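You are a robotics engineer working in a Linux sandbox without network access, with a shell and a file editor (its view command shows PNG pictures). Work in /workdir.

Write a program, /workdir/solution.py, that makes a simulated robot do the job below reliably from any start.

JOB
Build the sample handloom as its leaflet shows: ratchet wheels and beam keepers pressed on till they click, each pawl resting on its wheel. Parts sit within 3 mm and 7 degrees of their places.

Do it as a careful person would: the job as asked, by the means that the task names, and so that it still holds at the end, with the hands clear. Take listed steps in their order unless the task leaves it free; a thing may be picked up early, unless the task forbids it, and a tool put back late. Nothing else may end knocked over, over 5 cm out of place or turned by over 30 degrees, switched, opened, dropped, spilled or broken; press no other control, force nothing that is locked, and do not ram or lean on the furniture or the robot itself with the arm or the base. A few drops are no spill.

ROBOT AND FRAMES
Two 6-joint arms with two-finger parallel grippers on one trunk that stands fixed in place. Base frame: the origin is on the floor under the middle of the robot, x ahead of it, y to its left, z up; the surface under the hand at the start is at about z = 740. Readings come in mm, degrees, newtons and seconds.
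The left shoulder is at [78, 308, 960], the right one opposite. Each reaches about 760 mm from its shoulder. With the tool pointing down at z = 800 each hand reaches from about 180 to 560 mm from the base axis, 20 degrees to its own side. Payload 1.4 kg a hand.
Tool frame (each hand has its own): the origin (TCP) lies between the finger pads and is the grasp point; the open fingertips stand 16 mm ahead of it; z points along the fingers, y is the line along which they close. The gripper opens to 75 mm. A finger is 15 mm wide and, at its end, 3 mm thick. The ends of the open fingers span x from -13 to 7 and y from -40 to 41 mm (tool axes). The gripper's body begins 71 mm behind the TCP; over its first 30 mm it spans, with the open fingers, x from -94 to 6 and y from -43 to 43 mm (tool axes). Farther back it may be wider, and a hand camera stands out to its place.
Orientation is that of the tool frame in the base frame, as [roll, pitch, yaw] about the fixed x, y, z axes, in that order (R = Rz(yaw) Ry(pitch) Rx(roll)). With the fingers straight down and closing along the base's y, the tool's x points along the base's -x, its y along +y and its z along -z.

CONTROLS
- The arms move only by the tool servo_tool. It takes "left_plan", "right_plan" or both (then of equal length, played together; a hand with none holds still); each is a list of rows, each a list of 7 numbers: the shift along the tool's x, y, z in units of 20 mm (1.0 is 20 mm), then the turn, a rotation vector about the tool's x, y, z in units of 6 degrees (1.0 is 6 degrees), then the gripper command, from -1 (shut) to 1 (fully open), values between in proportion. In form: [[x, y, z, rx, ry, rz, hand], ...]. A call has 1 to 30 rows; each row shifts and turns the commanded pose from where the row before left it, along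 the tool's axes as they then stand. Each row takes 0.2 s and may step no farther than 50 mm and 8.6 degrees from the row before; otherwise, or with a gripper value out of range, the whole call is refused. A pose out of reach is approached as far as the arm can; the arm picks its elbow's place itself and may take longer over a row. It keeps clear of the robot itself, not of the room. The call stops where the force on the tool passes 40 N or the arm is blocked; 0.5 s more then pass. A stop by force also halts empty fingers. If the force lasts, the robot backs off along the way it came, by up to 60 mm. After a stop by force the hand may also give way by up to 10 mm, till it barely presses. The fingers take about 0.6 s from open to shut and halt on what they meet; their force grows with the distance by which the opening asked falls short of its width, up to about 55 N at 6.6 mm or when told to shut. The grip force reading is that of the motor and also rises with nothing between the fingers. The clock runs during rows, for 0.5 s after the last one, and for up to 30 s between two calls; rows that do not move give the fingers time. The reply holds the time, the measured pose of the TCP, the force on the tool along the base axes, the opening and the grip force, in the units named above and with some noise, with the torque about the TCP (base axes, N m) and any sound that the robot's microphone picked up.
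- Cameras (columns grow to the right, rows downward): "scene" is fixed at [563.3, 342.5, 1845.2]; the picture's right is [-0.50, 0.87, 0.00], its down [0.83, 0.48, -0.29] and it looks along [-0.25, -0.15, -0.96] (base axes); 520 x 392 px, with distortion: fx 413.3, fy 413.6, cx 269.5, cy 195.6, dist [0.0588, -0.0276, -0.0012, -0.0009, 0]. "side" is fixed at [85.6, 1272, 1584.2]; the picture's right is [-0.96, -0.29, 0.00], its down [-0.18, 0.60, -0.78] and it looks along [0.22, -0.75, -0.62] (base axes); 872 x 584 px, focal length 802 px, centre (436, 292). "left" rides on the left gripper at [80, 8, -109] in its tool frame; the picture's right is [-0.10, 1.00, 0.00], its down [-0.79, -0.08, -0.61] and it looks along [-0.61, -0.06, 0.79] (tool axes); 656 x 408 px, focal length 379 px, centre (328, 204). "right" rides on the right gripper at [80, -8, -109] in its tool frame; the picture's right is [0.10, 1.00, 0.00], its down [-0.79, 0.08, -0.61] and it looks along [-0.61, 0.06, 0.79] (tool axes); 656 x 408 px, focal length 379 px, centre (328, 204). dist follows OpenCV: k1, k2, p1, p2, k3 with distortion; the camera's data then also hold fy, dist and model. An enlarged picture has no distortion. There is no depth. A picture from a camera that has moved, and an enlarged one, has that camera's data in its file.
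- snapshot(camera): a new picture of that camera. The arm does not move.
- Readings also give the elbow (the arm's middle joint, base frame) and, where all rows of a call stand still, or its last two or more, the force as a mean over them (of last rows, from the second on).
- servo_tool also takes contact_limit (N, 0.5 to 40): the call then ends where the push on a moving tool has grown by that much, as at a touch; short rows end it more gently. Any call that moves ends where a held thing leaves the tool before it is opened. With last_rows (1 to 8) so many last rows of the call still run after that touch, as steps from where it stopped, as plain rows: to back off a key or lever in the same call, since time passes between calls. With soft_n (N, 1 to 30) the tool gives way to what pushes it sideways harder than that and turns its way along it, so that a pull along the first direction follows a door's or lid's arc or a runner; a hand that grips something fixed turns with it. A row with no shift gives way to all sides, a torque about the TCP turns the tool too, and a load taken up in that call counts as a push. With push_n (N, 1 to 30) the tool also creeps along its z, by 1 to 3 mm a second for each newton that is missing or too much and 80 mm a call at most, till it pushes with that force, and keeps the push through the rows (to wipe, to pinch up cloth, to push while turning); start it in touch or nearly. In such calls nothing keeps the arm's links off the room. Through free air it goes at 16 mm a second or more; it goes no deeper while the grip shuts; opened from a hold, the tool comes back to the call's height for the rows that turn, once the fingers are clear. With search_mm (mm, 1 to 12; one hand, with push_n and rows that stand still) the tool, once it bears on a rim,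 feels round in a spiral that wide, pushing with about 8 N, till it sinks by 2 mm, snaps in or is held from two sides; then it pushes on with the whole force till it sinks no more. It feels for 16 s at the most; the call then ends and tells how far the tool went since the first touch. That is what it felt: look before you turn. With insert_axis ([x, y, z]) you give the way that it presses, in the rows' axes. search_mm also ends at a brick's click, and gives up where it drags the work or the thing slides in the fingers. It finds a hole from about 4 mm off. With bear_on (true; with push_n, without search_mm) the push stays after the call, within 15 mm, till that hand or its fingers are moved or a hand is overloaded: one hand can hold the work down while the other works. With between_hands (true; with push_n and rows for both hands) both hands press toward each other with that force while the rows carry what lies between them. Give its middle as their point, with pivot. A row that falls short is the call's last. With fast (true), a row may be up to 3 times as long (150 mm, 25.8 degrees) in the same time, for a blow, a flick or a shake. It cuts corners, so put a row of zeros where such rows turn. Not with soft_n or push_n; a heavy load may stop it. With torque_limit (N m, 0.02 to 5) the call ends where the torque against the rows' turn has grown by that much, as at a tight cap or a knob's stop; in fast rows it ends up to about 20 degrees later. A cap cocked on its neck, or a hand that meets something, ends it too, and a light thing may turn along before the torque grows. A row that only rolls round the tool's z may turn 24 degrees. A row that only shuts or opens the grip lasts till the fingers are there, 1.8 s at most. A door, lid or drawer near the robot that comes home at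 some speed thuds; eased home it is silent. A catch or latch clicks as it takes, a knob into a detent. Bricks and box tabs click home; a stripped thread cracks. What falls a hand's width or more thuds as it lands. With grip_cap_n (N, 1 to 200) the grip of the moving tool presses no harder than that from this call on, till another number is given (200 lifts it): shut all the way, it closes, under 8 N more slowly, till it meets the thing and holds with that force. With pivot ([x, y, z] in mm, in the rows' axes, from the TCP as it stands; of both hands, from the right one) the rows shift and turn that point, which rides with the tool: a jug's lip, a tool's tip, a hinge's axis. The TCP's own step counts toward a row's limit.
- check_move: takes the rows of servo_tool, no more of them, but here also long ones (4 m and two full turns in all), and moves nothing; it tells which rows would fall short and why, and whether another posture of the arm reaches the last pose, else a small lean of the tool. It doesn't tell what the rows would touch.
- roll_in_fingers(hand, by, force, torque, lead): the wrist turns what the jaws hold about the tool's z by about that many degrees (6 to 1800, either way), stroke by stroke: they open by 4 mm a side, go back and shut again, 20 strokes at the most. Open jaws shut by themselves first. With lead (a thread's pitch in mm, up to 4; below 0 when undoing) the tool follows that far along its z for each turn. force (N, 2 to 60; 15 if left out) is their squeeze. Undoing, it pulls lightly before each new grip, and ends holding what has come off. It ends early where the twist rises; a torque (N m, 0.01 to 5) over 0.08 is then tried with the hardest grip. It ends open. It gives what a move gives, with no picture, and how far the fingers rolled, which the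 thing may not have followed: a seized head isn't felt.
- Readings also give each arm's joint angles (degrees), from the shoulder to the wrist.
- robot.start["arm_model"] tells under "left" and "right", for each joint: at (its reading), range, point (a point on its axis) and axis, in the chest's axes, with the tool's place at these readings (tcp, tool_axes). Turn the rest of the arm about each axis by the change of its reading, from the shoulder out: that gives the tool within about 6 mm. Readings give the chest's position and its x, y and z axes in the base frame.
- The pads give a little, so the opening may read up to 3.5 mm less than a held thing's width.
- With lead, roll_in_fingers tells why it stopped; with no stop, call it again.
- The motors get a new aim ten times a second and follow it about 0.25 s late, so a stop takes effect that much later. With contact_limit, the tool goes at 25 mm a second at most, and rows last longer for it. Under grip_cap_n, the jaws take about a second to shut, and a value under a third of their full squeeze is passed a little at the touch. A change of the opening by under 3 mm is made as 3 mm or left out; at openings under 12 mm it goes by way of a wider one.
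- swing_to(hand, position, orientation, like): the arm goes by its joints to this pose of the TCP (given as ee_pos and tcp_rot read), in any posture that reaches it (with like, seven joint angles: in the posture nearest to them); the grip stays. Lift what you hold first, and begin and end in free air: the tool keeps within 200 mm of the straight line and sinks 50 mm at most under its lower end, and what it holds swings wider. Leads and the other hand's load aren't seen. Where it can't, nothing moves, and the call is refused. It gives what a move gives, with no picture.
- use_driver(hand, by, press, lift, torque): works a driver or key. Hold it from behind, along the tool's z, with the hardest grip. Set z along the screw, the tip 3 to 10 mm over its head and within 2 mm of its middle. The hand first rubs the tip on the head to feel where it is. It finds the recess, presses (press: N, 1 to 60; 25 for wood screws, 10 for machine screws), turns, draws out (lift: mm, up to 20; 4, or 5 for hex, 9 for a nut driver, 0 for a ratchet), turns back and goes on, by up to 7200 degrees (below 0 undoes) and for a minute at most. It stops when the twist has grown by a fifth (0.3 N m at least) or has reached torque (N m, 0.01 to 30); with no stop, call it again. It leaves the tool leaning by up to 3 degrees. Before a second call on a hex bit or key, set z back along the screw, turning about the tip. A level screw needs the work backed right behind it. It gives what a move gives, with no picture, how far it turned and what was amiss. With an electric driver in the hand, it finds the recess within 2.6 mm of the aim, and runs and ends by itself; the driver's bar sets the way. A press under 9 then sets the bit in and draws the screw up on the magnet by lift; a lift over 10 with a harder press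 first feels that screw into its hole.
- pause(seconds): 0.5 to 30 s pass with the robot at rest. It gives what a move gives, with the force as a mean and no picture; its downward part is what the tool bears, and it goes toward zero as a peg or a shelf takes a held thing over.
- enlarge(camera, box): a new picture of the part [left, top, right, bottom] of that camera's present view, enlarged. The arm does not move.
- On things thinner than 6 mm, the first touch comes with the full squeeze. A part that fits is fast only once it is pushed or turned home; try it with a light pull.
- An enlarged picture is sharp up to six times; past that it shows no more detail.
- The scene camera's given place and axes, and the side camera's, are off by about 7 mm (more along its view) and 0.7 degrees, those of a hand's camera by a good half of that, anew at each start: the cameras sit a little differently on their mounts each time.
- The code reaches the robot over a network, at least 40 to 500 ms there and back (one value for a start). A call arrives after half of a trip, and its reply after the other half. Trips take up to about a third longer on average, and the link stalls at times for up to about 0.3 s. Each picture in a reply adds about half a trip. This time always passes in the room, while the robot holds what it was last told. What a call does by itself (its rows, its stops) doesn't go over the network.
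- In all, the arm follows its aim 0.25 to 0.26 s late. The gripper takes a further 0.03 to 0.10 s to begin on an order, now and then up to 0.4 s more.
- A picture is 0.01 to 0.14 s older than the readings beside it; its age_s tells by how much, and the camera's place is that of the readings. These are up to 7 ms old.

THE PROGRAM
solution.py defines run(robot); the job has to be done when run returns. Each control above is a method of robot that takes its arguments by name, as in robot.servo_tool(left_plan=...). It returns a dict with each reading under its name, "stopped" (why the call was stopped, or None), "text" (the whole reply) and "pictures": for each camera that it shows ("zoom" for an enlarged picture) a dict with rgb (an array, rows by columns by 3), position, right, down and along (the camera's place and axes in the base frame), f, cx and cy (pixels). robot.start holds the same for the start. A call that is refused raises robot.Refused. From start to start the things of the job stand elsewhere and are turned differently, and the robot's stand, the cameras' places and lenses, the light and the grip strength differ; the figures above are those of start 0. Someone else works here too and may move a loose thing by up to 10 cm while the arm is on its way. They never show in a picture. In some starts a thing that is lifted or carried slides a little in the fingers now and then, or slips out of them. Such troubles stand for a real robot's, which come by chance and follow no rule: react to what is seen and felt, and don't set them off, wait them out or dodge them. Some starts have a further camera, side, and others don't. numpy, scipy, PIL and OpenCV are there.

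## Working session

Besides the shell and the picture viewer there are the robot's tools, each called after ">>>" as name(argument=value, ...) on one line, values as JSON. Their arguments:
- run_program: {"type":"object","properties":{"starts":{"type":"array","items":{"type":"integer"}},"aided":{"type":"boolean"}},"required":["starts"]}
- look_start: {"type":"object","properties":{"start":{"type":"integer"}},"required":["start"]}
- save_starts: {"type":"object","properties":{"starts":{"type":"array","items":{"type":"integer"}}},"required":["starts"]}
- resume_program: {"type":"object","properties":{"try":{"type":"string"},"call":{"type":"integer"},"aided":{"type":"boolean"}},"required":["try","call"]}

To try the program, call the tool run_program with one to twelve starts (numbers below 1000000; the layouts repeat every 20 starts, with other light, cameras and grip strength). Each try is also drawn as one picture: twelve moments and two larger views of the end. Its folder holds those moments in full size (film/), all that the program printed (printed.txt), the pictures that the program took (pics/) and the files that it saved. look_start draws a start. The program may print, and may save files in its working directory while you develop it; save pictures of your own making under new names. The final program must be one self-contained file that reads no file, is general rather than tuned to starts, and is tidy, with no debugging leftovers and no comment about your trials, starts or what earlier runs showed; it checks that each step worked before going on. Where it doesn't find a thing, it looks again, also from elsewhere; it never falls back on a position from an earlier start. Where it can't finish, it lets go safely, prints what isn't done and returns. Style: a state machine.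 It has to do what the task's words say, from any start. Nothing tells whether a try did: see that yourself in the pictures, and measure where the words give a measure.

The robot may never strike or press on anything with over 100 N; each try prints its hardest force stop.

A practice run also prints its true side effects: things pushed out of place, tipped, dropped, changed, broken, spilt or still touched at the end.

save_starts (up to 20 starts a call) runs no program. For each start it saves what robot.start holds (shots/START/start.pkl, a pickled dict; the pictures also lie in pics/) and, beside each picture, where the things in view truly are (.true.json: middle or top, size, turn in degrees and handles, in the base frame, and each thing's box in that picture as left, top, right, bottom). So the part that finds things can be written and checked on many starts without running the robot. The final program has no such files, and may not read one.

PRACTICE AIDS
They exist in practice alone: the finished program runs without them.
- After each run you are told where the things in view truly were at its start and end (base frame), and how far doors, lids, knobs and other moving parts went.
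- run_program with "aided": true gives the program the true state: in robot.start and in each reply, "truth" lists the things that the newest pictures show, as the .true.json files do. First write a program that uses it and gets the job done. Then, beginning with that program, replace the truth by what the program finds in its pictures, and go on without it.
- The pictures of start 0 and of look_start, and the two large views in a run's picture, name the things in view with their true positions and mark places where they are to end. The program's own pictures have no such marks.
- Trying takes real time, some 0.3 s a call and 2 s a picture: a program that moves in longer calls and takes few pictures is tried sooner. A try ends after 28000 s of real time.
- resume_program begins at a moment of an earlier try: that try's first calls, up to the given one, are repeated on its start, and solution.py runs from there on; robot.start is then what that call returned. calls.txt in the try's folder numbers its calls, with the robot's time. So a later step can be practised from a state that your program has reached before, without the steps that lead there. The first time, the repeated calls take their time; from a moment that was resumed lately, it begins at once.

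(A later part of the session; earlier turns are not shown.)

```bash
cd /workdir && cat src/d_arm.py src/e_plan.py
```

```text
# ---------------------------------------------------------------- the arms

OPEN = 75.0
TIP = np.array([0, 0, 16.0])
WRIST = np.array([-44, 0, -166.3])
DOWN = np.diag([-1.0, 1, -1])
UPPER_ARM, FOREARM, WRIST_DROP = np.array([0, 0, 264.0]), np.array([-60, 0, 245.0]), np.array([0, 0, 74.0])
STIFFNESS = np.array([80, 80, 80, 12, 10, 10]) * 1000.0
LOWEST, HIGHEST = np.array([-120, -85, 22, -87, -85, -116]), np.array([120, 115, 170, 87, 85, 116])


def finger_shape(s):
    """In the tool's axes, with the pad on the plane y = 0."""
    def cut(back, thick):
        return [(x, s * y, 15.8 - back) for x in (6.1, -5.5 - 0.84 * back) for y in (0.04 * back - 0.4, thick)]
    cuts = [cut(0, 2.3), cut(28, 7.0), cut(52, 17.1), cut(72, 25.6)]
    lines = [(cuts[0][0], cuts[0][1]), (cuts[0][1], cuts[1][1]), (cuts[1][1], cuts[2][1]), (cut(8, 0)[2], cuts[2][2])]
    solids = [Solid(a + b, GREY, seen=False) for a, b in ((cuts[0], cuts[1]), (cuts[1], cuts[3]))]
    return Shape(solids + [box((-94, 6), (0, s * 26), (-71, -54), GREY, seen=False)],
                 lines=lines, spacing=1.5, fringe=1.0)


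def robot_shape(solids, berth=8.0):
    return Shape(solids, fringe=4.0, berth=berth, spacing=6)


FINGERS = mirrored(finger_shape)
PALM = robot_shape([box((-94, 6), (-43, 43), (-86, -60), ANY)], berth=3.0)
HAND = robot_shape([rod((-44, 0, 0), Z, (-200, -86), 30, ANY), box((-100, -70), (-22, 22), (-125, -86), ANY),
                    box((-14, 75), (-12, 12), (-131, -116), ANY), box((70, 106), (-22, 22), (-140, -103), ANY)], berth=6.0)
LINKS = [robot_shape([rod(ORIGIN, Z, (0, 295), 36, ANY)]),
         robot_shape([rod((-45, 0, 0), Z, (-30, 275), 44, ANY)]),
         robot_shape([box((-35, 35), (-40, 40), (-45, 32), ANY), rod((0, 0, -74), X, (20, 100), 34, ANY)])]
TRUNK = Shape([box((-70, 160), (-440, 440), (810, 860), ANY)], spacing=8, berth=5.0)
SHOULDERS = robot_shape([rod((-15, 0, 0), Z, (860, 1500), 30, ANY)]
                        + mirrored(lambda s: rod((65, s * 300, 0), Z, (860, 1000), 55, ANY)))


def frames(q):
    """For rows of joint angles: the poses of upper arm, forearm, wrist and tool, from the arm's foot."""
    T = np.tile(np.eye(4), (4, len(q), 1, 1))
    swing = turns(Z, q[:, 0])
    R = [swing @ turns(Y, pitch) for pitch in (q[:, 1], q[:, 1:3].sum(1), q[:, 1:4].sum(1) - 180)]
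    T[:, :, :3, :3] = R + [R[2] @ turns(X, q[:, 4]) @ turns(Z, q[:, 5]) @ DOWN]
    T[0, :, :3, 3] = swing @ (20 * X)
    for k, reach in enumerate((R[0] @ UPPER_ARM, R[1] @ FOREARM, -R[2] @ WRIST_DROP - T[3, :, :3, :3] @ WRIST)):
        T[k + 1, :, :3, 3] = T[k, :, :3, 3] + reach
    return T


def angles(T):
    """Joint angles for a stack of tool poses given from the arm's foot; nan where out of reach."""
    wrist = T[:, :3, 3] + T[:, :3, :3] @ WRIST
    swing = np.degrees(np.arctan2(wrist[:, 1], wrist[:, 0]))
    R = turns(Z, -swing) @ T[:, :3, :3] @ DOWN
    pitch, roll, spin = np.arctan2(R[:, 0, 2], R[:, 2, 2]), np.arcsin(-R[:, 1, 2].clip(-1, 1)), np.arctan2(*R[:, 1, :2].T)
    out = np.hypot(wrist[:, 0], wrist[:, 1]) - 20 + WRIST_DROP[2] * np.sin(pitch)
    up = wrist[:, 2] + WRIST_DROP[2] * np.cos(pitch)
    a, b = UPPER_ARM[2], np.linalg.norm(FOREARM)
    cosine = (out ** 2 + up ** 2 - a * a - b * b) / (2 * a * b)
    bend = np.arccos(np.where(np.abs(cosine) < 1, cosine, np.nan))
    shoulder = np.arctan2(out, up) - np.arctan2(b * np.sin(bend), a + b * np.cos(bend))
    elbow = bend + math.atan2(-FOREARM[0], FOREARM[2])
    return np.column_stack([swing, np.degrees([shoulder, elbow, pitch + math.pi - shoulder - elbow, roll, spin]).T])


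def strain(q):
    """Grows as joints near their stops; inf beyond them."""
    room = np.nan_to_num(np.minimum(q - LOWEST, HIGHEST - q), nan=-1)
    return np.where(room.min(-1) > 0, (np.maximum(1 - room / 22, 0) ** 2).sum(-1) * 4, np.inf)


def hand_pieces(tools, opening):
    """The two fingers, the palm and the rest of a hand, each with its poses for a stack of tool poses."""
    half = tools[:, :3, 1] * np.reshape(opening, (-1, 1)) / 2
    return [(FINGERS[0], shifted(tools, -half)), (FINGERS[1], shifted(tools, half)), (PALM, tools), (HAND, tools)]


def camera_pose(picture):
    u, _, vt = np.linalg.svd(np.array([picture['right'], picture['down'], picture['along']]).T)
    return pose(picture['position'], u @ vt)


class Arm:
    """One arm. All poses are true ones: the readings are put right by what its camera has seen."""

    # Sigmas of the joints' offsets in degrees, and of the foot's shift in mm and its lean in degrees.
    DOUBT = np.array([1.5, 1.5, 1.5, 3, 3, 3, 10, 10, 6, 0.4, 0.4])

    def __init__(self, robot, name):
        self.robot, self.name, self.side = robot, name, 1 if name == 'left' else -1
        self.nominal, self.parked = pose((60, self.side * 300, 960)), np.array([self.side * 95.0, -15, 105, 60, 0, 0])
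        self.errors, self.spread = np.zeros(11), np.diag(self.DOUBT ** 2)
        self.sightings, self.local = [], np.eye(4)
        self.load, self.grip, self.flush, self.asked, self.squeeze = None, None, None, OPEN, 200
        self.clicked = self.watching = False
        self.read(robot.start)
        self.aim = self.q
        self.mount = inv(self.tool) @ camera_pose(robot.start['pictures'][name])

    def read(self, reply):
        self.reply = reply
        R = Rotation.from_euler('xyz', reply[self.name + '_tcp_rot'], degrees=True).as_matrix()
        self.q = angles((inv(self.nominal) @ pose(reply[self.name + '_ee_pos'], R))[None])[0]
        self.opening = reply[self.name + '_opening']
        self.force = np.array(reply[self.name + '_contact_force'])
        heard = str(reply.get('heard'))
        self.clicked = (self.clicked or 'snap' in heard or 'click' in heard) and 'pop' not in heard
        self.carry()

    def carry(self):
        if self.load:
            self.load.T = self.tool @ self.grip

    def foot(self, errors):
        return self.nominal @ pose(errors[6:9], rot(np.radians([errors[9], errors[10], 0])))

    def links(self, q):
        return self.local @ self.foot(self.errors) @ frames(np.atleast_2d(q) + self.errors[:6])

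    def joints(self, T):
        """The readings at which the tool stands at a pose, or at each of a stack of poses."""
        q = angles((inv(self.local @ self.foot(self.errors)) @ T).reshape(-1, 4, 4)) - self.errors[:6]
        return q.reshape(T.shape[:-2] + (6,))

    @property
    def tool(self):
        return self.links(self.q)[3, 0]

    @property
    def aimed(self):
        return self.links(self.aim)[3, 0]

    def pieces(self, q, opening):
        """The arm's shapes, each with its poses for the rows of q: the hand's first, the upper arm last."""
        links = self.links(q)
        return hand_pieces(links[3], opening) + list(zip(LINKS, links))[::-1]

    def body(self, q=None, opening=None):
        pieces = self.pieces(self.q if q is None else q, self.opening if opening is None else opening)
        return [Thing(self.name + ' arm', shape, T[0]) for shape, T in pieces]

    def camera(self, q, errors):
        return self.foot(errors) @ frames(q[None] + errors[:6])[3, 0] @ self.mount

    def camera_doubt(self):
        """A root of the covariance of where the camera is, as a twist about the TCP."""
        here, pivot = inv(self.camera(self.q, self.errors)), self.tool[:3, 3]
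        J = np.array([untwist(self.camera(self.q, self.errors + 0.1 * e) @ here, pivot) * 10 for e in np.eye(11)]).T
        return np.linalg.cholesky(J @ self.spread @ J.T + np.diag(np.r_[[1.5] * 3, [0.005] * 3] ** 2))

    def learn(self, seen, covariance):
        """Takes in one more true pose of the camera, and solves for the arm's errors anew."""
        noise = covariance + np.diag(np.r_[[0.8] * 3, [0.003] * 3] ** 2)
        self.sightings.append((self.q, seen, self.tool[:3, 3], np.linalg.inv(np.linalg.cholesky(noise))))

        def misses(errors):
            return np.concatenate([weight @ untwist(T @ inv(self.camera(q, errors)), pivot)
                                   for q, T, pivot, weight in self.sightings] + [errors / self.DOUBT])
        best = least_squares(misses, self.errors, loss='soft_l1', f_scale=2.0, max_nfev=20)
        self.errors, self.spread = best.x, np.linalg.inv(best.jac.T @ best.jac)

    def play(self, qs):
        """Runs through rows of joint angles."""
        poses = frames(np.vstack([self.aim, qs]))[3]
        steps = np.linalg.inv(poses[:-1]) @ poses[1:]
        rows = np.column_stack([steps[:, :3, 3] / 20, np.degrees(rotvec(steps)) / 6,
                                np.full(len(steps), 2 * self.asked / OPEN - 1)])
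        for first in range(0, len(rows), 30):
            plan = {self.name + '_plan': rows[first:first + 30].tolist()}
            self.read(self.robot.servo_tool(**plan, grip_cap_n=self.squeeze))
            if self.reply['stopped']:
                self.aim = self.q
                raise Setback(f'the {self.name} arm was stopped: {self.reply["stopped"]}')
        self.aim = qs[-1]

    def slide(self, goal, step=12.0):
        """Moves the aim straight to goal; against something that holds it, the tool stays behind and presses."""
        qs = self.joints(line(self.aimed, goal, step))
        if not np.isfinite(qs).all():
            raise Setback('the way is out of reach')
        self.play(qs)

    def settle(self, goal, within=1.0, tries=4):
        """In free air: goes straight to goal, and trims away what the joints' friction leaves."""
        self.slide(goal)
        for _ in range(tries):
            distance, turned = apart(self.tool, goal)
            if distance < within and turned < 0.5 * within:
                break
            self.aim = self.joints(between(goal, self.tool, 0.7))
            self.slide(goal)

    def levers(self, point, q):
        """How a point that rides with the tool moves, in mm for a radian of each joint."""
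        tools = self.links(np.vstack([q, q + np.eye(6)]))[3]
        return np.degrees(apply(tools[1:], apply(inv(tools[0]), [point]))[:, 0] - point)

    def compliance(self, point):
        """How far such a point gives way, in mm for each newton."""
        levers = self.levers(point, self.q)
        return levers.T / STIFFNESS @ levers

    def strained(self, tool, pushes):
        """The aim with which the soft joints, held at the pose tool, push with some forces, each at its point."""
        q = self.joints(tool)
        if not np.isfinite(q).all():
            raise Setback('the way is out of reach')
        return q + sum(np.degrees(self.levers(point, q) @ force / STIFFNESS) for point, force in pushes)

    def bear(self, tool, pushes):
        goal = np.clip(self.strained(tool, pushes), LOWEST, HIGHEST)
        distance, turned = apart(self.aimed, self.links(goal)[3, 0])
        self.play(np.linspace(self.aim, goal, 2 + int(max(distance / 4, turned / 2)))[1:])

    def jaws(self, opening, squeeze=200):
        self.asked, self.squeeze = float(np.clip(opening, 0, OPEN)), squeeze
        self.play(np.tile(self.aim, (3 if squeeze == 200 else 6, 1)))

    def take(self, part, grip):
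        self.load, self.grip, self.flush, part.holder = part, grip, grip, None

    def let_go(self, opening):
        """Opens the fingers and draws them back."""
        self.load = None
        self.jaws(opening)
        self.slide(self.aimed @ pose(-45 * Z), step=8.0)
# ---------------------------------------------------------------- planning

class Setback(Exception):
    """A step did not work out; the text says how."""


def sunk(shape, points):
    """For each set of points in a shape's frame: how far the nearest lies outside it, if that is near."""
    outside = np.maximum(shape.low - points, points - shape.high).max(-1)
    least = np.maximum(outside.min(1), Obstacles.NEAR)
    i, j = np.nonzero(outside < Obstacles.NEAR)
    if len(i):
        np.minimum.at(least, i, shape.depth(points[i, j]))
    return least


def gaps(shape, other, poses):
    """The room between two shapes, for each pose of the first in the frame of the other."""
    return np.minimum(sunk(other, apply(poses, shape.probes)), sunk(shape, apply(np.linalg.inv(poses), other.probes)))


class Obstacles:
    """Things that stand still while something moves."""

    NEAR = 32.0

    def __init__(self, things):
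        self.shapes = [t.shape for t in things]
        self.into = np.array([inv(t.T) for t in things])
        self.middles = np.array([apply(t.T, t.shape.middle) for t in things])
        self.lows, self.highs, self.reaches, self.berths = (
            np.array([getattr(s, a) for s in self.shapes]) for a in ('low', 'high', 'reach', 'berth'))

    def room(self, pieces, most=16.0):
        """For each row of the pieces' poses: the least room, less the berths, and at most most."""
        room = np.full(len(pieces[0][1]), most)
        for shape, poses in pieces:
            corners = apply(poses, list(itertools.product(*zip(shape.low, shape.high))))
            local = apply(self.into, corners.reshape(-1, 3)).reshape(len(self.shapes), -1, 8, 3)
            theirs = apply(np.linalg.inv(poses), self.middles)
            far = np.maximum(np.maximum(self.lows[:, None] - local.max(2), local.min(2) - self.highs[:, None]).max(-1),
                             (np.maximum(shape.low - theirs, theirs - shape.high).max(-1) - self.reaches).T)
            berths = self.berths + shape.berth
            for k in np.argsort(far.min(1)):
                rows = np.flatnonzero(far[k] - berths[k] < np.where(room > -3, room, -np.inf))
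                if len(rows):
                    room[rows] = np.minimum(room[rows], gaps(shape, self.shapes[k], self.into[k] @ poses[rows]) - berths[k])
        return room


class Mover:
    """An arm with its opening and its load, among obstacles. The robot itself guards its trunk by the readings."""

    GUARDED = Obstacles([Thing('trunk', TRUNK, pose())])

    def __init__(self, arm, things, opening, load=None, grip=None):
        self.arm, self.opening, self.load, self.grip = arm, opening, load, grip
        self.obstacles = Obstacles([t for t in things if t is not load])

    @classmethod
    def guard(cls, arm, qs, opening, most=16.0):
        return cls.GUARDED.room(hand_pieces(arm.nominal @ frames(np.asarray(qs))[3], opening), most + 3) - 3

    def room(self, qs, most=16.0):
        pieces = self.arm.pieces(qs, self.opening)
        loaded = [(self.load.shape, pieces[2][1] @ self.grip)] if self.load else []
        room = np.minimum(self.obstacles.room(pieces[:-2] + loaded, most), self.guard(self.arm, qs, self.opening, most))
        return np.minimum(room, self.obstacles.room([(s, T @ pose(90 * Z)) for s, T in pieces[-2:-1]], most))

    def steps(self, a, b, step, degrees):
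        """Rows from a to b by the joints, without a."""
        fine = np.linspace(a, b, 9)
        tools = frames(fine)[3]
        way = np.linalg.norm(np.diff(tools[:, :3, 3], axis=0), axis=1).max()
        turned = max(angle(A.T @ B) for A, B in zip(tools[:-1, :3, :3], tools[1:, :3, :3]))
        return np.linspace(a, b, 1 + max(1, math.ceil(8 * max(way / step, turned / degrees))))[1:]

    def route(self, start, goal):
        """Corners of a free way between two sets of joint angles."""
        ends = self.room([start, goal])

        def free(a, b):
            qs = self.steps(a, b, 18, 5)
            away = np.minimum(*(np.abs(qs - end).max(1) + 2 * room for end, room in zip((start, goal), ends)))
            needed = np.minimum(away / 2 - 1.5, 12)
            return all((self.room(qs[part], 12.5) > needed[part]).all()
                       for part in (slice(len(qs) // 2, None, 5), slice(None)))

        if free(start, goal):
            return [start, goal]
        rng, trees = np.random.default_rng(1), ([[start]], [[goal]])
        for turn_number in range(400):
            grown, other = trees[turn_number % 2], trees[1 - turn_number % 2]
            branch = grown[rng.integers(len(grown)) if turn_number > 12 else 0]
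            q = branch[-1] + rng.uniform(0, 0.5) * (other[0][0] - branch[-1]) + rng.normal(size=6) * min(2 + turn_number / 3, 20)
            q = np.clip(q + rng.uniform(0, 1) * np.array([0, -26, -6, 14, 0, 0]), LOWEST, HIGHEST)
            if self.room([q])[0] > 8 and free(branch[-1], q):
                grown.append(branch + [q])
                nearest = min(other, key=lambda b: np.abs(b[-1] - q).sum())
                if free(q, nearest[-1]):
                    corners = grown[-1] + nearest[::-1]
                    return self.straightened(corners if corners[0] is start else corners[::-1], free)
        raise Setback('no free way for the arm')

    @staticmethod
    def straightened(corners, free):
        kept, at = corners[:1], 0
        while at < len(corners) - 1:
            at = next(k for k in range(len(corners) - 1, at, -1) if k == at + 1 or free(corners[at], corners[k]))
            kept.append(corners[at])
        return kept

    def rows(self, start, goal):
        corners = self.route(start, goal)
        pace = (30, 6) if self.load else (42, 7.5)
        return np.vstack([self.steps(a, b, *pace) for a, b in zip(corners, corners[1:])])
```

```bash
cd /workdir && cat src/f_loom.py
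```

```text
# ---------------------------------------------------------------- the loom

U, V = 0, 1


class Fitting:
    """How a kind of part goes home, along way in the base's frame. U and V are the two directions across that way.

    The part leads with a point nose mm ahead of its origin. rims tells with how many mm to go it can land on
    something, and in which directions it is then to be swept. In each direction it comes leaning by slant degrees
    and aside mm from its middle, and its guides may give way by give mm. For the last short mm there is no room
    for the fingers. Where nothing stalls it, the hand halts with stop mm to go."""

    def __init__(self, nose, rims, slant, aside, give=(0, 0), way=-Z, short=0.0, stop=-3.0, clicks=False):
        self.nose, self.rims, self.way, self.short, self.stop, self.clicks = nose, rims, way, short, stop, clicks
        self.slant, self.aside, self.give = (np.array(pair, float) for pair in (slant, aside, give))
        self.levels = np.array([max((left for left, axes in rims.items() if axis in axes), default=0) for axis in (U, V)])
        self.entry = max(rims) + 2


FITTINGS = {
    'side': Fitting(0, {14: (V, U)}, (1, 12), (3, 4)),
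    'post': Fitting(0, {17: (V, U)}, (8, 8), (4, 4)),
    'rail': Fitting(-18, {36: (V,), 18: (U,)}, (12, 0), (3.5, 0), (0, 4)),
    'beam': Fitting(0, {41: (V,), 30: (U,)}, (0, 0), (0, 0), (0, 3)),
    'wheel': Fitting(7, {17: (V, U)}, (0, -12), (0, 3), way=Y, short=9, clicks=True),
    'keeper': Fitting(17, {17: (U,)}, (12, 0), (4, 0), clicks=True),
    'pawl': Fitting(5, {16: (V, U)}, (0, -12), (0, 3), way=Y, stop=2.0),
    'heddle': Fitting(0, {72.5: (U, V)}, (10, 2), (3.5, 2), (4, 4)),
    'shuttle': Fitting(5, {8: (U,)}, (8, 0), (4, 0)),
}


# How loosely the parts sit in the loom: sigmas of their shift in mm and their turn in degrees, in the base's axes.
PLAY = {'side': ((0.3, 0.4, 0), (0.8, 0, 0)), 'post': ((0.3, 0.3, 0), (0.8, 0.8, 0)), 'rail': ((0.4, 0.8, 0), 0),
        'beam': ((0.3, 1.8, 0), 0), 'wheel': ((0, 2, 0), (0, 6, 0)), 'keeper': ((0, 1, 0), 0),
        'pawl': ((0, 1.5, 0), (0, 3, 0)), 'heddle': ((1, 1, 0), 0), 'shuttle': ((1, 1, 0), 0)}


class Place:
    """Where a part belongs, in the base's frame: it is put in at T, and drops from there by droop degrees."""

    def __init__(self, kind, T, droop=0.0):
        self.kind, self.T, self.fitting = kind, T, FITTINGS[kind.split()[-1]]
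        self.droop = turn(Y, droop)
        self.part, self.done = None, False


def leaflet_steps():
    upright = spun(X, 90)
    return [
        [Place('plain side', flat(0, 85, -14)), Place('pinned side', flat(0, -85, -14))],
        [Place('post', flat(0, 64, -17, 180)), Place('post', flat(0, -64, -17))]
        + mirrored(lambda s: Place('rail', flat(s * 128, 0, 30, 90))),
        [Place('cloth beam', flat(-85, 0, 40.6, 90)), Place('warp beam', flat(85, 0, 40.6, 90))],
        mirrored(lambda s: Place('wheel', pose((s * 85, -100, 40.6)) @ upright))
        + [Place('keeper', flat(s * 85, t * 85, 66)) for t in (-1, 1) for s in (-1, 1)],
        mirrored(lambda s: Place('pawl', flat(s * 42, -100, 74, 90 - 90 * s) @ upright @ spun(Z, 25), 33 * s))
        + [Place('heddle', flat(0, 0, 20.5, 90)), Place('shuttle', flat(-35, 0, 88, 90))]]


class Hold:
    """A family of grips: the fingertips at one of the tips, closing along across, and pointing along towards
    after a lean about across. They open by gap a side, and only a hold that fits is used to put a part in."""

    def __init__(self, tips, across, towards, width, leans=range(-60, 61, 10), gap=7.0, fits=True, cost=0.0):
        self.width, self.gap, self.fits = width, gap, fits
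        self.tools, self.costs = [], []
        for (rank, tip), lean, y in itertools.product(enumerate(tips), leans, (across, -across)):
            z = turn(across, lean) @ towards
            self.tools.append(pose(tip - TIP[2] * z, np.column_stack([np.cross(y, z), y, z])))
            self.costs.append(cost + 0.3 * rank + (lean / 70) ** 2)


class Kind:
    """The grips of a kind of part as tool poses in its frame, and the turns that leave it as it was."""

    def __init__(self, name, holds, alike):
        self.shape, self.alike = SHAPES[name], np.array(alike)
        rows = [(T, cost, h.width, h.gap, h.fits) for h in holds for T, cost in zip(h.tools, h.costs)]
        tools, costs, widths, gaps, fits = (np.array(column) for column in zip(*rows))
        alone = Obstacles([Thing(name, self.shape, pose())])
        free = alone.room(hand_pieces(tools, widths + 2 * gaps)) > 1.5
        self.tools = (self.alike[:, None] @ tools[free]).reshape(-1, 4, 4)
        self.costs, self.widths, self.gaps, self.fits = (np.tile(a[free], len(alike)) for a in (costs, widths, gaps, fits))
        self.openings = self.widths + 2 * self.gaps


@functools.cache
def kind_of(name):
    same, half_turn = [pose()], [pose(), spun(Z, 180)]
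    if name.endswith('side'):
        return Kind(name, [Hold([(0, 0, 77), (12, 0, 77), (-12, 0, 77)], Y, -Z, 12)], same)
    if name.endswith('beam'):
        tips = [(x, 0, -7) for x in (0, 20, -20, 40, -40)]
        return Kind(name, [Hold(tips, Y, -Z, 34 if name == 'cloth beam' else 40, range(-60, 61, 15), gap=5.0)],
                    [spun(X, a) for a in range(0, 360, 20)])
    if name == 'rail':
        return Kind(name, [Hold([(x, 0, 24) for x in (0, 25, -25)], Y, -Z, 10)], half_turn)
    if name == 'post':
        return Kind(name, [Hold([(0, 0, 88), (0, 0, 96)], X, -Z, 24),
                           Hold([(0, 0, 40)], X, -Z, 24, (-90, -70, 70, 90), fits=False)], same)
    if name == 'heddle':
        return Kind(name, [Hold([(x, 0, 72) for x in (0, 25, -25)], Y, -Z, 10)], half_turn)
    if name == 'shuttle':
        return Kind(name, [Hold([(x, 0, -4) for x in (0, 20, -20, 40, -40)], Y, -Z, 27, gap=5.0)],
                    half_turn + [T @ spun(X, 180) for T in half_turn])
    if name == 'keeper':
        wide = range(-90, 91, 15)
        return Kind(name, [Hold([(0, 0, 2.5), (0, 0, 5), (8, 0, 4), (11, 0, 4)], Y, -Z, 15, wide, gap=5.0),
                           Hold([(0, 0, 2.5), (0, 0, 5), (0, 3, 6), (0, -3, 6)], X, -Z, 30, wide, gap=4.0, cost=0.3),
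                           Hold([(0, y, -10) for y in (3, -3)], X, -Z, 12, (-120, -90, 90, 120), gap=5.0, fits=False)], half_turn)
    if name == 'wheel':
        return Kind(name, [Hold([(0, 0, -4)], Y, -Z, 44, (-40, -20, 0, 20, 40), gap=5.0, fits=False),
                           Hold([(10, 0, 0)], Z, -X, 14, (0,), gap=4.0)],
                    [spun(Z, a) @ spun(X, b) for a in np.arange(0, 360, 22.5) for b in (0, 180)])
    return Kind(name, [Hold([(0, 0, -2.5)], Y, -Z, 18, (-40, -20, 0, 20, 40), gap=5.0, fits=False),
                       Hold([(34, -3, 0)], Z, -Y, 10, gap=4.0)], [pose(), spun(X, 180)])


def rests_of(name):
    """The poses in which a part can lie on the level z = 0; in the first it is safe to put it down."""
    ups = {'post': (Z, X, -X, Y, -Y), 'keeper': (Z, -Z, (0, 1, 0.09), (0.88, 0, 0.47)), 'rail': (Z, Y), 'heddle': (Z, Y),
           'plain side': (Z, Y, -Y), 'pinned side': (Z, -Y, (0, 0.97, 0.23)), 'pawl': (Z, (-0.08, 1, 0))}.get(name, [Z])
    turned = [Rotation.align_vectors([Z], [unit(up)])[0].as_matrix() for up in ups]
    return [pose(-(SHAPES[name].corners @ R[2]).min() * Z, R) for R in turned]


class Leg:
    """One hand's share in moving a part: its grip, the part's pose at the end, and what happens there."""

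    PLACE, PASS, PUT_DOWN = 'place', 'pass', 'put down'

    def __init__(self, arm, tool, width, gap, fits, end=None, ending=None):
        self.arm, self.tool, self.width, self.gap, self.fits = arm, tool, width, gap, fits
        self.opening, self.end, self.ending = width + 2 * gap, end, ending

    def until(self, end, ending):
        return Leg(self.arm, self.tool, self.width, self.gap, self.fits, end, ending)


class Planner:
    """Finds the legs that take a part to its place: directly, from hand to hand, or by way of a put-down."""

    BACK, LIFT, STAND_OFF = 45.0, 45.0, 20.0
    PASSING, RESTING = 5.0, 7.0

    def __init__(self, arms, things, part, place, base):
        self.arms, self.part, self.kind = arms, part, kind_of(part.name)
        self.things = [t for t in things if t is not part]
        way, short = base[:3, :3] @ place.fitting.way, place.fitting.short
        self.goals = base @ place.T @ self.kind.alike
        self.short, self.out = -way * short, -way * (place.fitting.entry + self.STAND_OFF - short)
        fits, count = self.kind.fits, len(self.kind.tools)
        self.last_costs = {arm: np.full(count, np.inf) for arm in arms}
        self.last_ends = {arm: np.zeros((count, 4, 4)) for arm in arms}
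        for arm in arms:
            self.last_costs[arm][fits], self.last_ends[arm][fits] = self.placing(
                arm, self.kind.tools[fits], self.kind.openings[fits])

    def ease(self, arm, tools, openings, away, most=150):
        """What it costs to work at each of some tool poses, to come along the fingers and to leave by away."""
        qs = [arm.joints(T) for T in (tools, tools @ pose(-self.BACK * Z), shifted(tools, away))]
        cost = sum(strain(q) for q in qs) / 3 + 2.5 * (1 + tools[:, 2, 2])
        rows = np.argsort(cost)[:min(most, np.isfinite(cost).sum())]
        eased = np.full(len(cost), np.inf)
        if len(rows):
            room = Mover(arm, self.things, np.tile(openings[rows], 3)).room(np.vstack([q[rows] for q in qs]), 8.0)
            eased[rows] = cost[rows] + cramped(room.reshape(3, -1).min(0))
        return eased

    def picking(self, arm, T, costs=0.0):
        """For each grip, the cost of picking the part up from the pose T, on top of the given costs."""
        costs, kind = costs + self.kind.costs, self.kind
        ks = np.isfinite(costs)
        costs[ks] += self.ease(arm, T @ kind.tools[ks], kind.openings[ks], self.LIFT * Z, 300)
        return costs

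    def placing(self, arm, tools, openings):
        """For each of some grips: the cost of putting the part in with it, and the part's pose then."""
        every = (shifted(self.goals, self.short) @ tools[:, None]).reshape(-1, 4, 4)
        _, first, back = np.unique((every.reshape(-1, 16) @ np.sqrt(np.arange(16))).round(4), True, True)
        cost = self.ease(arm, every[first], np.repeat(openings, len(self.goals))[first], self.out)
        cost = cost[back].reshape(len(tools), -1)
        return cost.min(1), self.goals[cost.argmin(1)]

    def leg(self, arm, k):
        kind = self.kind
        return Leg(arm, kind.tools[k], kind.widths[k], kind.gaps[k], kind.fits[k], self.last_ends[arm][k], Leg.PLACE)

    def plan(self, held=None):
        """The cost and the legs, beginning with the leg held if the part is in a hand already."""
        if held:
            cost, end = self.placing(held.arm, held.tool[None], np.array([held.opening]))
            firsts, plans = [(0.0, held)], [(cost[0] if held.fits else np.inf, [held.until(end[0], Leg.PLACE)])]
        else:
            firsts, plans = [], []
            for arm in self.arms:
                costs = self.picking(arm, self.part.T)
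                firsts += [(costs[k], self.leg(arm, k)) for k in np.argsort(costs)[:25] if np.isfinite(costs[k])]
                costs = costs + self.last_costs[arm]
                plans.append((costs.min(), [self.leg(arm, costs.argmin())]))
        for planning in (self.passing, self.resting):
            plans += planning(firsts, min(cost for cost, _ in plans))
        cost, legs = min(plans, key=lambda plan: plan[0])
        return cost, legs if np.isfinite(cost) else []

    def passing(self, firsts, limit):
        pairs, plans = [], []
        for cost, leg in firsts:
            taker = next(a for a in self.arms if a is not leg.arm)
            costs = cost + self.PASSING + self.kind.costs + self.last_costs[taker]
            ks = np.argsort(costs)[:min(200, (costs < limit).sum())]
            if len(ks):
                costs = costs[ks] + cramped(self.between_hands(leg, ks) - 1)
                pairs += [(costs[i], leg, self.leg(taker, ks[i])) for i in np.argsort(costs)[:5]]
        for cost, giving, taking in sorted(pairs, key=lambda pair: pair[0])[:40]:
            if cost + 0.5 < limit:
                effort, end = self.meeting(giving, taking)
                plans.append((cost + effort, [giving.until(end, Leg.PASS), taking]))
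                limit = min(limit, cost + effort)
        return plans

    def between_hands(self, leg, ks):
        """The room between the hand of a leg and hands with the grips ks, either of them open."""
        kind, rooms = self.kind, []
        for mine, theirs in ((leg.width, kind.openings), (leg.opening, kind.widths)):
            hand = [Thing('hand', shape, T[0]) for shape, T in hand_pieces(leg.tool[None], mine)]
            rooms.append(Obstacles(hand).room(hand_pieces(kind.tools[ks], theirs[ks]), 8.0))
        return np.minimum(*rooms)

    def meeting(self, giving, taking):
        """The cost of the best pose at which to pass the part on, and that pose."""
        poses = meeting_poses()
        qs = [[leg.arm.joints(poses @ leg.tool @ pose(-back * Z)) for back in (0, self.BACK)] for leg in (giving, taking)]
        cost = sum(strain(q) + (q[:, 3:] ** 2).sum(1) / 12000 for pair in qs for q in pair) / 2
        for k in np.argsort(cost)[:min(8, np.isfinite(cost).sum())]:
            giver, taker = giving.arm.body(qs[0][0][k], giving.opening), taking.arm.pieces(qs[1][0][k], taking.opening)
            rooms = [Obstacles(giver).room(taker[4:]), Obstacles(giver[4:]).room(taker[:4]),
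                     Mover(giving.arm, self.things, giving.opening, self.part, inv(giving.tool)).room([qs[0][0][k]]),
                     Mover(taking.arm, self.things, taking.opening).room([qs[1][0][k]])]
            if min(rooms) > 12:
                return cost[k], poses[k]
        return np.inf, None

    def spots(self, count=500):
        """Poses in which the part can be left on a tray or on the base."""
        rng, shape, rest = np.random.default_rng(0), self.kind.shape, rests_of(self.part.name)[0]
        floors = [t.T @ pose(rng.uniform(t.shape.low, t.shape.high) * (1, 1, 0) + FLOORS[t.name] * Z)
                  for t in self.things if t.name in FLOORS for _ in range(count)]
        spots = np.array([T @ spun(Z, rng.uniform(0, 360)) @ rest @ self.kind.alike[rng.integers(len(self.kind.alike))]
                          for T in floors])
        spots = spots[Obstacles(self.things).room([(shape, shifted(spots, 8 * Z))], 8.0) > 7.5]
        under = apply(spots, shape.corners[np.argsort(shape.corners[:, 0])[::1 + len(shape.corners) // 16]])
        under[:, :, 2] = under[:, :, 2].min(1, keepdims=True) - 3
        borne = [t.shape.depth(apply(inv(t.T), under.reshape(-1, 3))) < 0 for t in self.things if t.name in FLOORS]
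        return spots[np.any(borne, 0).reshape(len(spots), -1).all(1)]

    def resting(self, firsts, limit):
        if not firsts or limit < self.RESTING + 2:
            return []
        spots, plans = self.spots(), []

        def rough(arm, tools, costs):
            at = (spots[:, None] @ tools).reshape(-1, 4, 4)
            return (strain(arm.joints(at)) + 2.5 * (1 + at[:, 2, 2])).reshape(len(spots), -1).T + costs[:, None]
        lasts = {arm: np.argsort(costs + self.kind.costs)[:60] for arm, costs in self.last_costs.items()}
        putting = np.vstack([rough(leg.arm, leg.tool[None], np.array([cost])) for cost, leg in firsts])
        taking = np.vstack([rough(arm, self.kind.tools[ks], self.last_costs[arm][ks]) for arm, ks in lasts.items()])
        total = putting.min(0) + taking.min(0)
        for k in np.argsort(total)[:min(10, np.isfinite(total).sum())]:
            options = [firsts[i] for i in np.argsort(putting[:, k])[:3]]
            costs = [cost + self.ease(leg.arm, (spots[k] @ leg.tool)[None], np.array([leg.opening]), self.LIFT * Z)[0]
                     for cost, leg in options]
            cost = min(costs) + min(self.picking(arm, spots[k], self.last_costs[arm]).min() for arm in self.arms)
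            plans.append((cost + self.RESTING, [options[np.argmin(costs)][1].until(spots[k], Leg.PUT_DOWN)]))
        return plans


def cramped(room):
    """What it costs to work with so little room."""
    return np.where(room > 0.8, 4 / np.maximum(room, 0.8) - 0.5, np.inf)


@functools.cache
def meeting_poses(count=5000):
    poses = np.tile(np.eye(4), (count, 1, 1))
    poses[:, :3, :3] = Rotation.random(count, 0).as_matrix()
    poses[:, :3, 3] = np.random.default_rng(0).uniform((330, -90, 930), (470, 90, 1020), (count, 3))
    return poses
```

```bash
cd /workdir && cat src/g_world.py
```

```text
# ---------------------------------------------------------------- what is where

class World:
    """The arms and the things as far as they are known, and the ways of looking at them."""

    def __init__(self, robot):
        self.robot = robot
        self.arms = [Arm(robot, name) for name in ('left', 'right')]
        self.trunk = Thing('trunk', TRUNK, pose())
        self.things = [Thing('table', SHAPES['table'], flat(0, 0, TABLE)), self.trunk, Thing('shoulders', SHOULDERS, pose())]
        self.overhead = camera_pose(robot.start['pictures']['scene'])
        self.built = {}

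    def named(self, name):
        return [t for t in self.things if t.name == name]

    @property
    def base(self):
        return self.named('base')[0]

    @property
    def holders(self):
        return [t for t in self.things if t.name in FLOORS]

    def riders(self, holder):
        return [holder] + [t for t in self.things if t.holder is holder]

    def other(self, arm):
        return next(a for a in self.arms if a is not arm)

    def bodies(self):
        return [t for arm in self.arms for t in arm.body()]

    def mover(self, arm, opening=None):
        things = self.things + self.other(arm).body()
        return Mover(arm, things, max(arm.opening, arm.asked) if opening is None else opening, arm.load, arm.grip)

    def travel(self, arm, q):
        arm.watching = False
        arm.play(self.mover(arm).rows(arm.aim, q))
        if apart(arm.tool, arm.aimed)[0] > 12:
            arm.aim = arm.q

    def reach(self, arm, tool):
        """Takes the tool from anywhere to a pose in free air."""
        arm.local = np.eye(4)
        q = arm.joints(tool)
        if not np.isfinite(strain(q)):
            raise Setback('out of reach')
        self.travel(arm, q)

    def park(self, arm):
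        arm.local = np.eye(4)
        if np.abs(arm.aim - arm.parked).max() > 1:
            self.travel(arm, arm.parked)

    def zoomed(self, camera, T, point=None, size=None):
        """A view from a camera at T: all of it, or the part that is size mm high round a point."""
        whole = View(self.robot.start['pictures'][camera], T)
        middle, extent = whole.size / 2, whole.size
        if point is not None:
            middle, depth = whole.project(point)
            extent = whole.size * np.clip(size * whole.f / depth / whole.size[1], 1 / 6, 1)
        corner = np.clip(middle - extent / 2, 0, whole.size - extent)
        reply = self.robot.enlarge(camera=camera, box=np.r_[corner, corner + extent].round().astype(int).tolist())
        return View(reply['pictures']['zoom'], T)

    def sliding(self, holder, shift, degrees):
        return Freedom(self.riders(holder), apply(holder.T, holder.shape.middle), (shift, shift, 0), (0, 0, degrees))

    def find_big(self, view, name, yaws):
        """Looks all over the table for a tray, the base or the leaflet, and takes it in with what it holds."""
        group = [(SHAPES[name], pose())] + [(SHAPES[kind], T) for kind, T in PACKING.get(name, [])]
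        known, level, options = self.things + self.bodies(), TABLE - SHAPES[name].low[2], []
        found = [T for _, T in hunt(view, group, known, (520, 250, level), (350, 750), 8, yaws, 24)]
        taken = [apply(t.T, t.shape.middle)[:2] for t in self.holders]
        for T in [T for T in found if all(np.linalg.norm(apply(T, group[0][0].middle)[:2] - p) > 200 for p in taken)][:4]:
            T = hunt(view, group, known, T[:3, 3], (60, 60), 4, heading(T) + np.arange(-8, 9, 2), 1)[0][1]
            holder = Thing(name, SHAPES[name], T)
            things = [holder] + [Thing(kind, SHAPES[kind], T @ local, holder) for kind, local in PACKING.get(name, [])]
            fit = Fit([view], things, known + things,
                      [Freedom(things, T[:3, 3], (8, 8, 0), (0, 0, 2)), Freedom(things, T[:3, 3], (0, 0, 6), (0.6, 0.6, 0))], 24)
            lying = flat(*holder.T[:2, 3], level, heading(holder.T)) @ inv(holder.T)
            for thing in things:
                thing.T = lying @ thing.T
            if fit.support[holder] > 0.4:
                options.append((fit.score, things))
        if not options:
            raise Setback(f'the {name} is not to be seen')
        self.things += max(options, key=lambda option: option[0])[1]

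    def survey(self):
        """Finds the big things in the picture from above, and that camera's true pose with them."""
        del self.things[3:]
        whole = self.zoomed('scene', self.overhead)
        for name, yaws in (('fittings tray', range(0, 360, 8)), ('base', range(0, 180, 8)),
                           ('frame tray', range(0, 360, 8)), ('leaflet', range(-48, 49, 8))):
            self.find_big(whole, name, yaws)
        views = [whole] + [self.zoomed('scene', self.overhead, apply(t.T, t.shape.middle), 380) for t in self.holders]
        big, middle = self.holders + self.named('leaflet'), self.base.T[:3, 3]
        freedoms = [Freedom(views + self.things[3:], middle, (12, 12, 0), (0, 0, 0.7)),
                    Freedom(views, middle, (0, 0, 10), (0.7, 0.7, 0))]
        Fit(views, big + [self.trunk], self.things + self.bodies(), freedoms + [self.sliding(t, 4, 1) for t in big], 64)
        self.overhead = whole.T

    def vantage(self, arm, point, bearing, slope, distance):
        """The tool pose from which the hand's camera sees a point past the fingers; bearing is from the arm's foot."""
        x, y = point[:2] - arm.nominal[:2, 3]
        R = turn(Z, math.degrees(math.atan2(y, x)) + bearing) @ turn(Y, slope - 69) @ DOWN
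        return pose(point - R @ (distance * turn(Y, -21) @ Z + arm.mount[:3, 3]), R)

    def calibrate(self, arm):
        """Finds where the camera sits on the hand by the fingers, and the arm's errors by the things."""
        tray = self.named('frame tray' if arm.side > 0 else 'fittings tray')[0]
        near, far = apply(tray.T, tray.shape.middle), self.base.T[:3, 3]
        shots = [(0.5, 0, 55), (0.0, 0, 75), (0.2, 75, 65), (0.2, -75, 65), (1.0, 0, 50), (0.4, 45, 45), (0.4, -45, 45),
                 (0.0, 0, 40)]
        fingers, nominal, pictures = arm.body()[:3], arm.mount, []
        for thing in fingers:
            thing.T = inv(arm.tool) @ thing.T
        for share, bearing, slope in shots:
            qs = arm.joints(np.array([self.vantage(arm, near + share * (far - near), bearing, slope, d) for d in (400, 450, 500)]))
            qs = qs[np.isfinite(strain(qs))]
            lower = arm.joints(shifted(arm.links(qs)[3], (20, 0, -45)))
            qs = qs[self.mover(arm).room(np.where(np.isfinite(lower), lower, qs)) > 15] if len(qs) else qs
            if len(qs):
                self.travel(arm, qs[0])
                pictures.append(self.robot.snapshot(camera=arm.name)['pictures'][arm.name])
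                views = [View(p, nominal) for p in pictures]
                Fit(views, fingers[:2], fingers, [Freedom(views, nominal[:3, 3], (1.9, 1.9, 4), 0.25, nominal[:3, :3])], 16)
                arm.mount = views[0].T
                view = View(pictures[-1], arm.tool @ arm.mount)
                riding = self.riding(arm, view)
                seen = self.holders + [t for t in self.things if t.name.endswith(('side', 'beam'))]
                fit = Fit([view], seen, self.things + riding.members[1:] + self.other(arm).body(), [riding], 100, 150)
                if fit.share(seen) > 0.5:
                    arm.learn(view.T, riding.basis @ fit.spread @ riding.basis.T)
        if len(arm.sightings) < 3:
            raise Setback(f'the {arm.name} camera does not show the things')

    @staticmethod
    def riding(arm, view):
        """The freedom of a hand's camera, with all that rides with it."""
        freedom = Freedom([view] + arm.body()[:3] + ([arm.load] if arm.load else []), arm.tool[:3, 3], 1, 1)
        freedom.basis = arm.camera_doubt()
        return freedom

    def watch(self, arm, point, things):
        """Brings a free hand to where its camera shows some things round a point, from another side than the other's."""
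        arm.local, other, options = np.eye(4), self.other(arm), []
        stands = itertools.product(range(-60, 61, 20), (12, 25, 38, 52), (320, 400, 480, 560, 640))
        qs = arm.joints(np.array([self.vantage(arm, point, *stand) for stand in stands]))
        qs = qs[strain(qs) < 2]
        qs = qs[self.mover(arm).room(qs, 24.0) > 23] if len(qs) else qs
        points = [apply(t.T, t.shape.points) for t in things]
        points = [p[np.argsort(np.linalg.norm(p - point, axis=1))[:360:8]] for p in points]
        screens, sight = self.things + other.body(), unit(point - (other.tool @ other.mount)[:3, 3])
        for q in qs:
            eye = (arm.links(q)[3, 0] @ arm.mount)[:3, 3]
            seen = [(cast(eye, p - eye, screens, lambda t: t.shape.fringe)[0] > 0.997).mean() + 0.02 for p in points]
            across = np.linalg.norm(np.cross(unit(point - eye), sight))
            options.append((seen[0] * np.mean(seen[1:]) * across / (1 + strain(q) + np.abs(q - arm.aim).max() / 200), q))
        if options:
            self.travel(arm, max(options, key=lambda option: option[0])[1])
            arm.watching = True

    def look(self, arm, parts=(), freedoms=(), starts=12, close=None):
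        """Fits the trays, the loom, the hand's load and some more parts to a picture from the hand.

        The part close is also looked at from above, and by the other hand if that is watching."""
        views = [View(self.robot.snapshot(camera=arm.name)['pictures'][arm.name], arm.tool @ arm.mount)]
        riding, tool, other = self.riding(arm, views[0]), arm.tool, self.other(arm)
        freedoms = [riding, *freedoms] + [self.sliding(t, 1.5, 0.4) for t in self.holders]
        for part, seat in self.built.items():
            part.T = self.base.T @ seat
            freedoms.append(Freedom([part], part.T[:3, 3], *PLAY[part.name.split()[-1]], self.base.T[:3, :3]))
        parts = list(dict.fromkeys([*parts, *self.holders, *self.built]))
        if close:
            field = apply(close.T, close.shape.middle), close.shape.reach + 170
            views.append(self.zoomed('scene', self.overhead, *field))
            if other.watching:
                views.append(self.zoomed(other.name, other.tool @ other.mount, *field))
                freedoms.append(self.riding(other, views[-1]))
        if arm.load:
            slipped = untwist(arm.grip @ inv(arm.flush), np.zeros(3)) * (1, 0, 1, 0, 1, 0)
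            arm.load.T = tool @ twist(slipped, np.zeros(3)) @ arm.flush
            freedoms.append(Freedom([arm.load], tool[:3, 3], (1.5, 0.4, 1.5), (0.5, 3, 0.5), tool[:3, :3]))
            parts.append(arm.load)
        fit = Fit(views, parts, self.things + riding.members[1:4] + arm.body()[3:] + other.body(), freedoms, starts, 160)
        for seeing, view in zip((arm, other), views[::2]):
            seeing.local = view.T @ inv(seeing.camera(seeing.q, seeing.errors))
        if arm.load:
            arm.grip = inv(arm.tool) @ arm.load.T
        return fit
```

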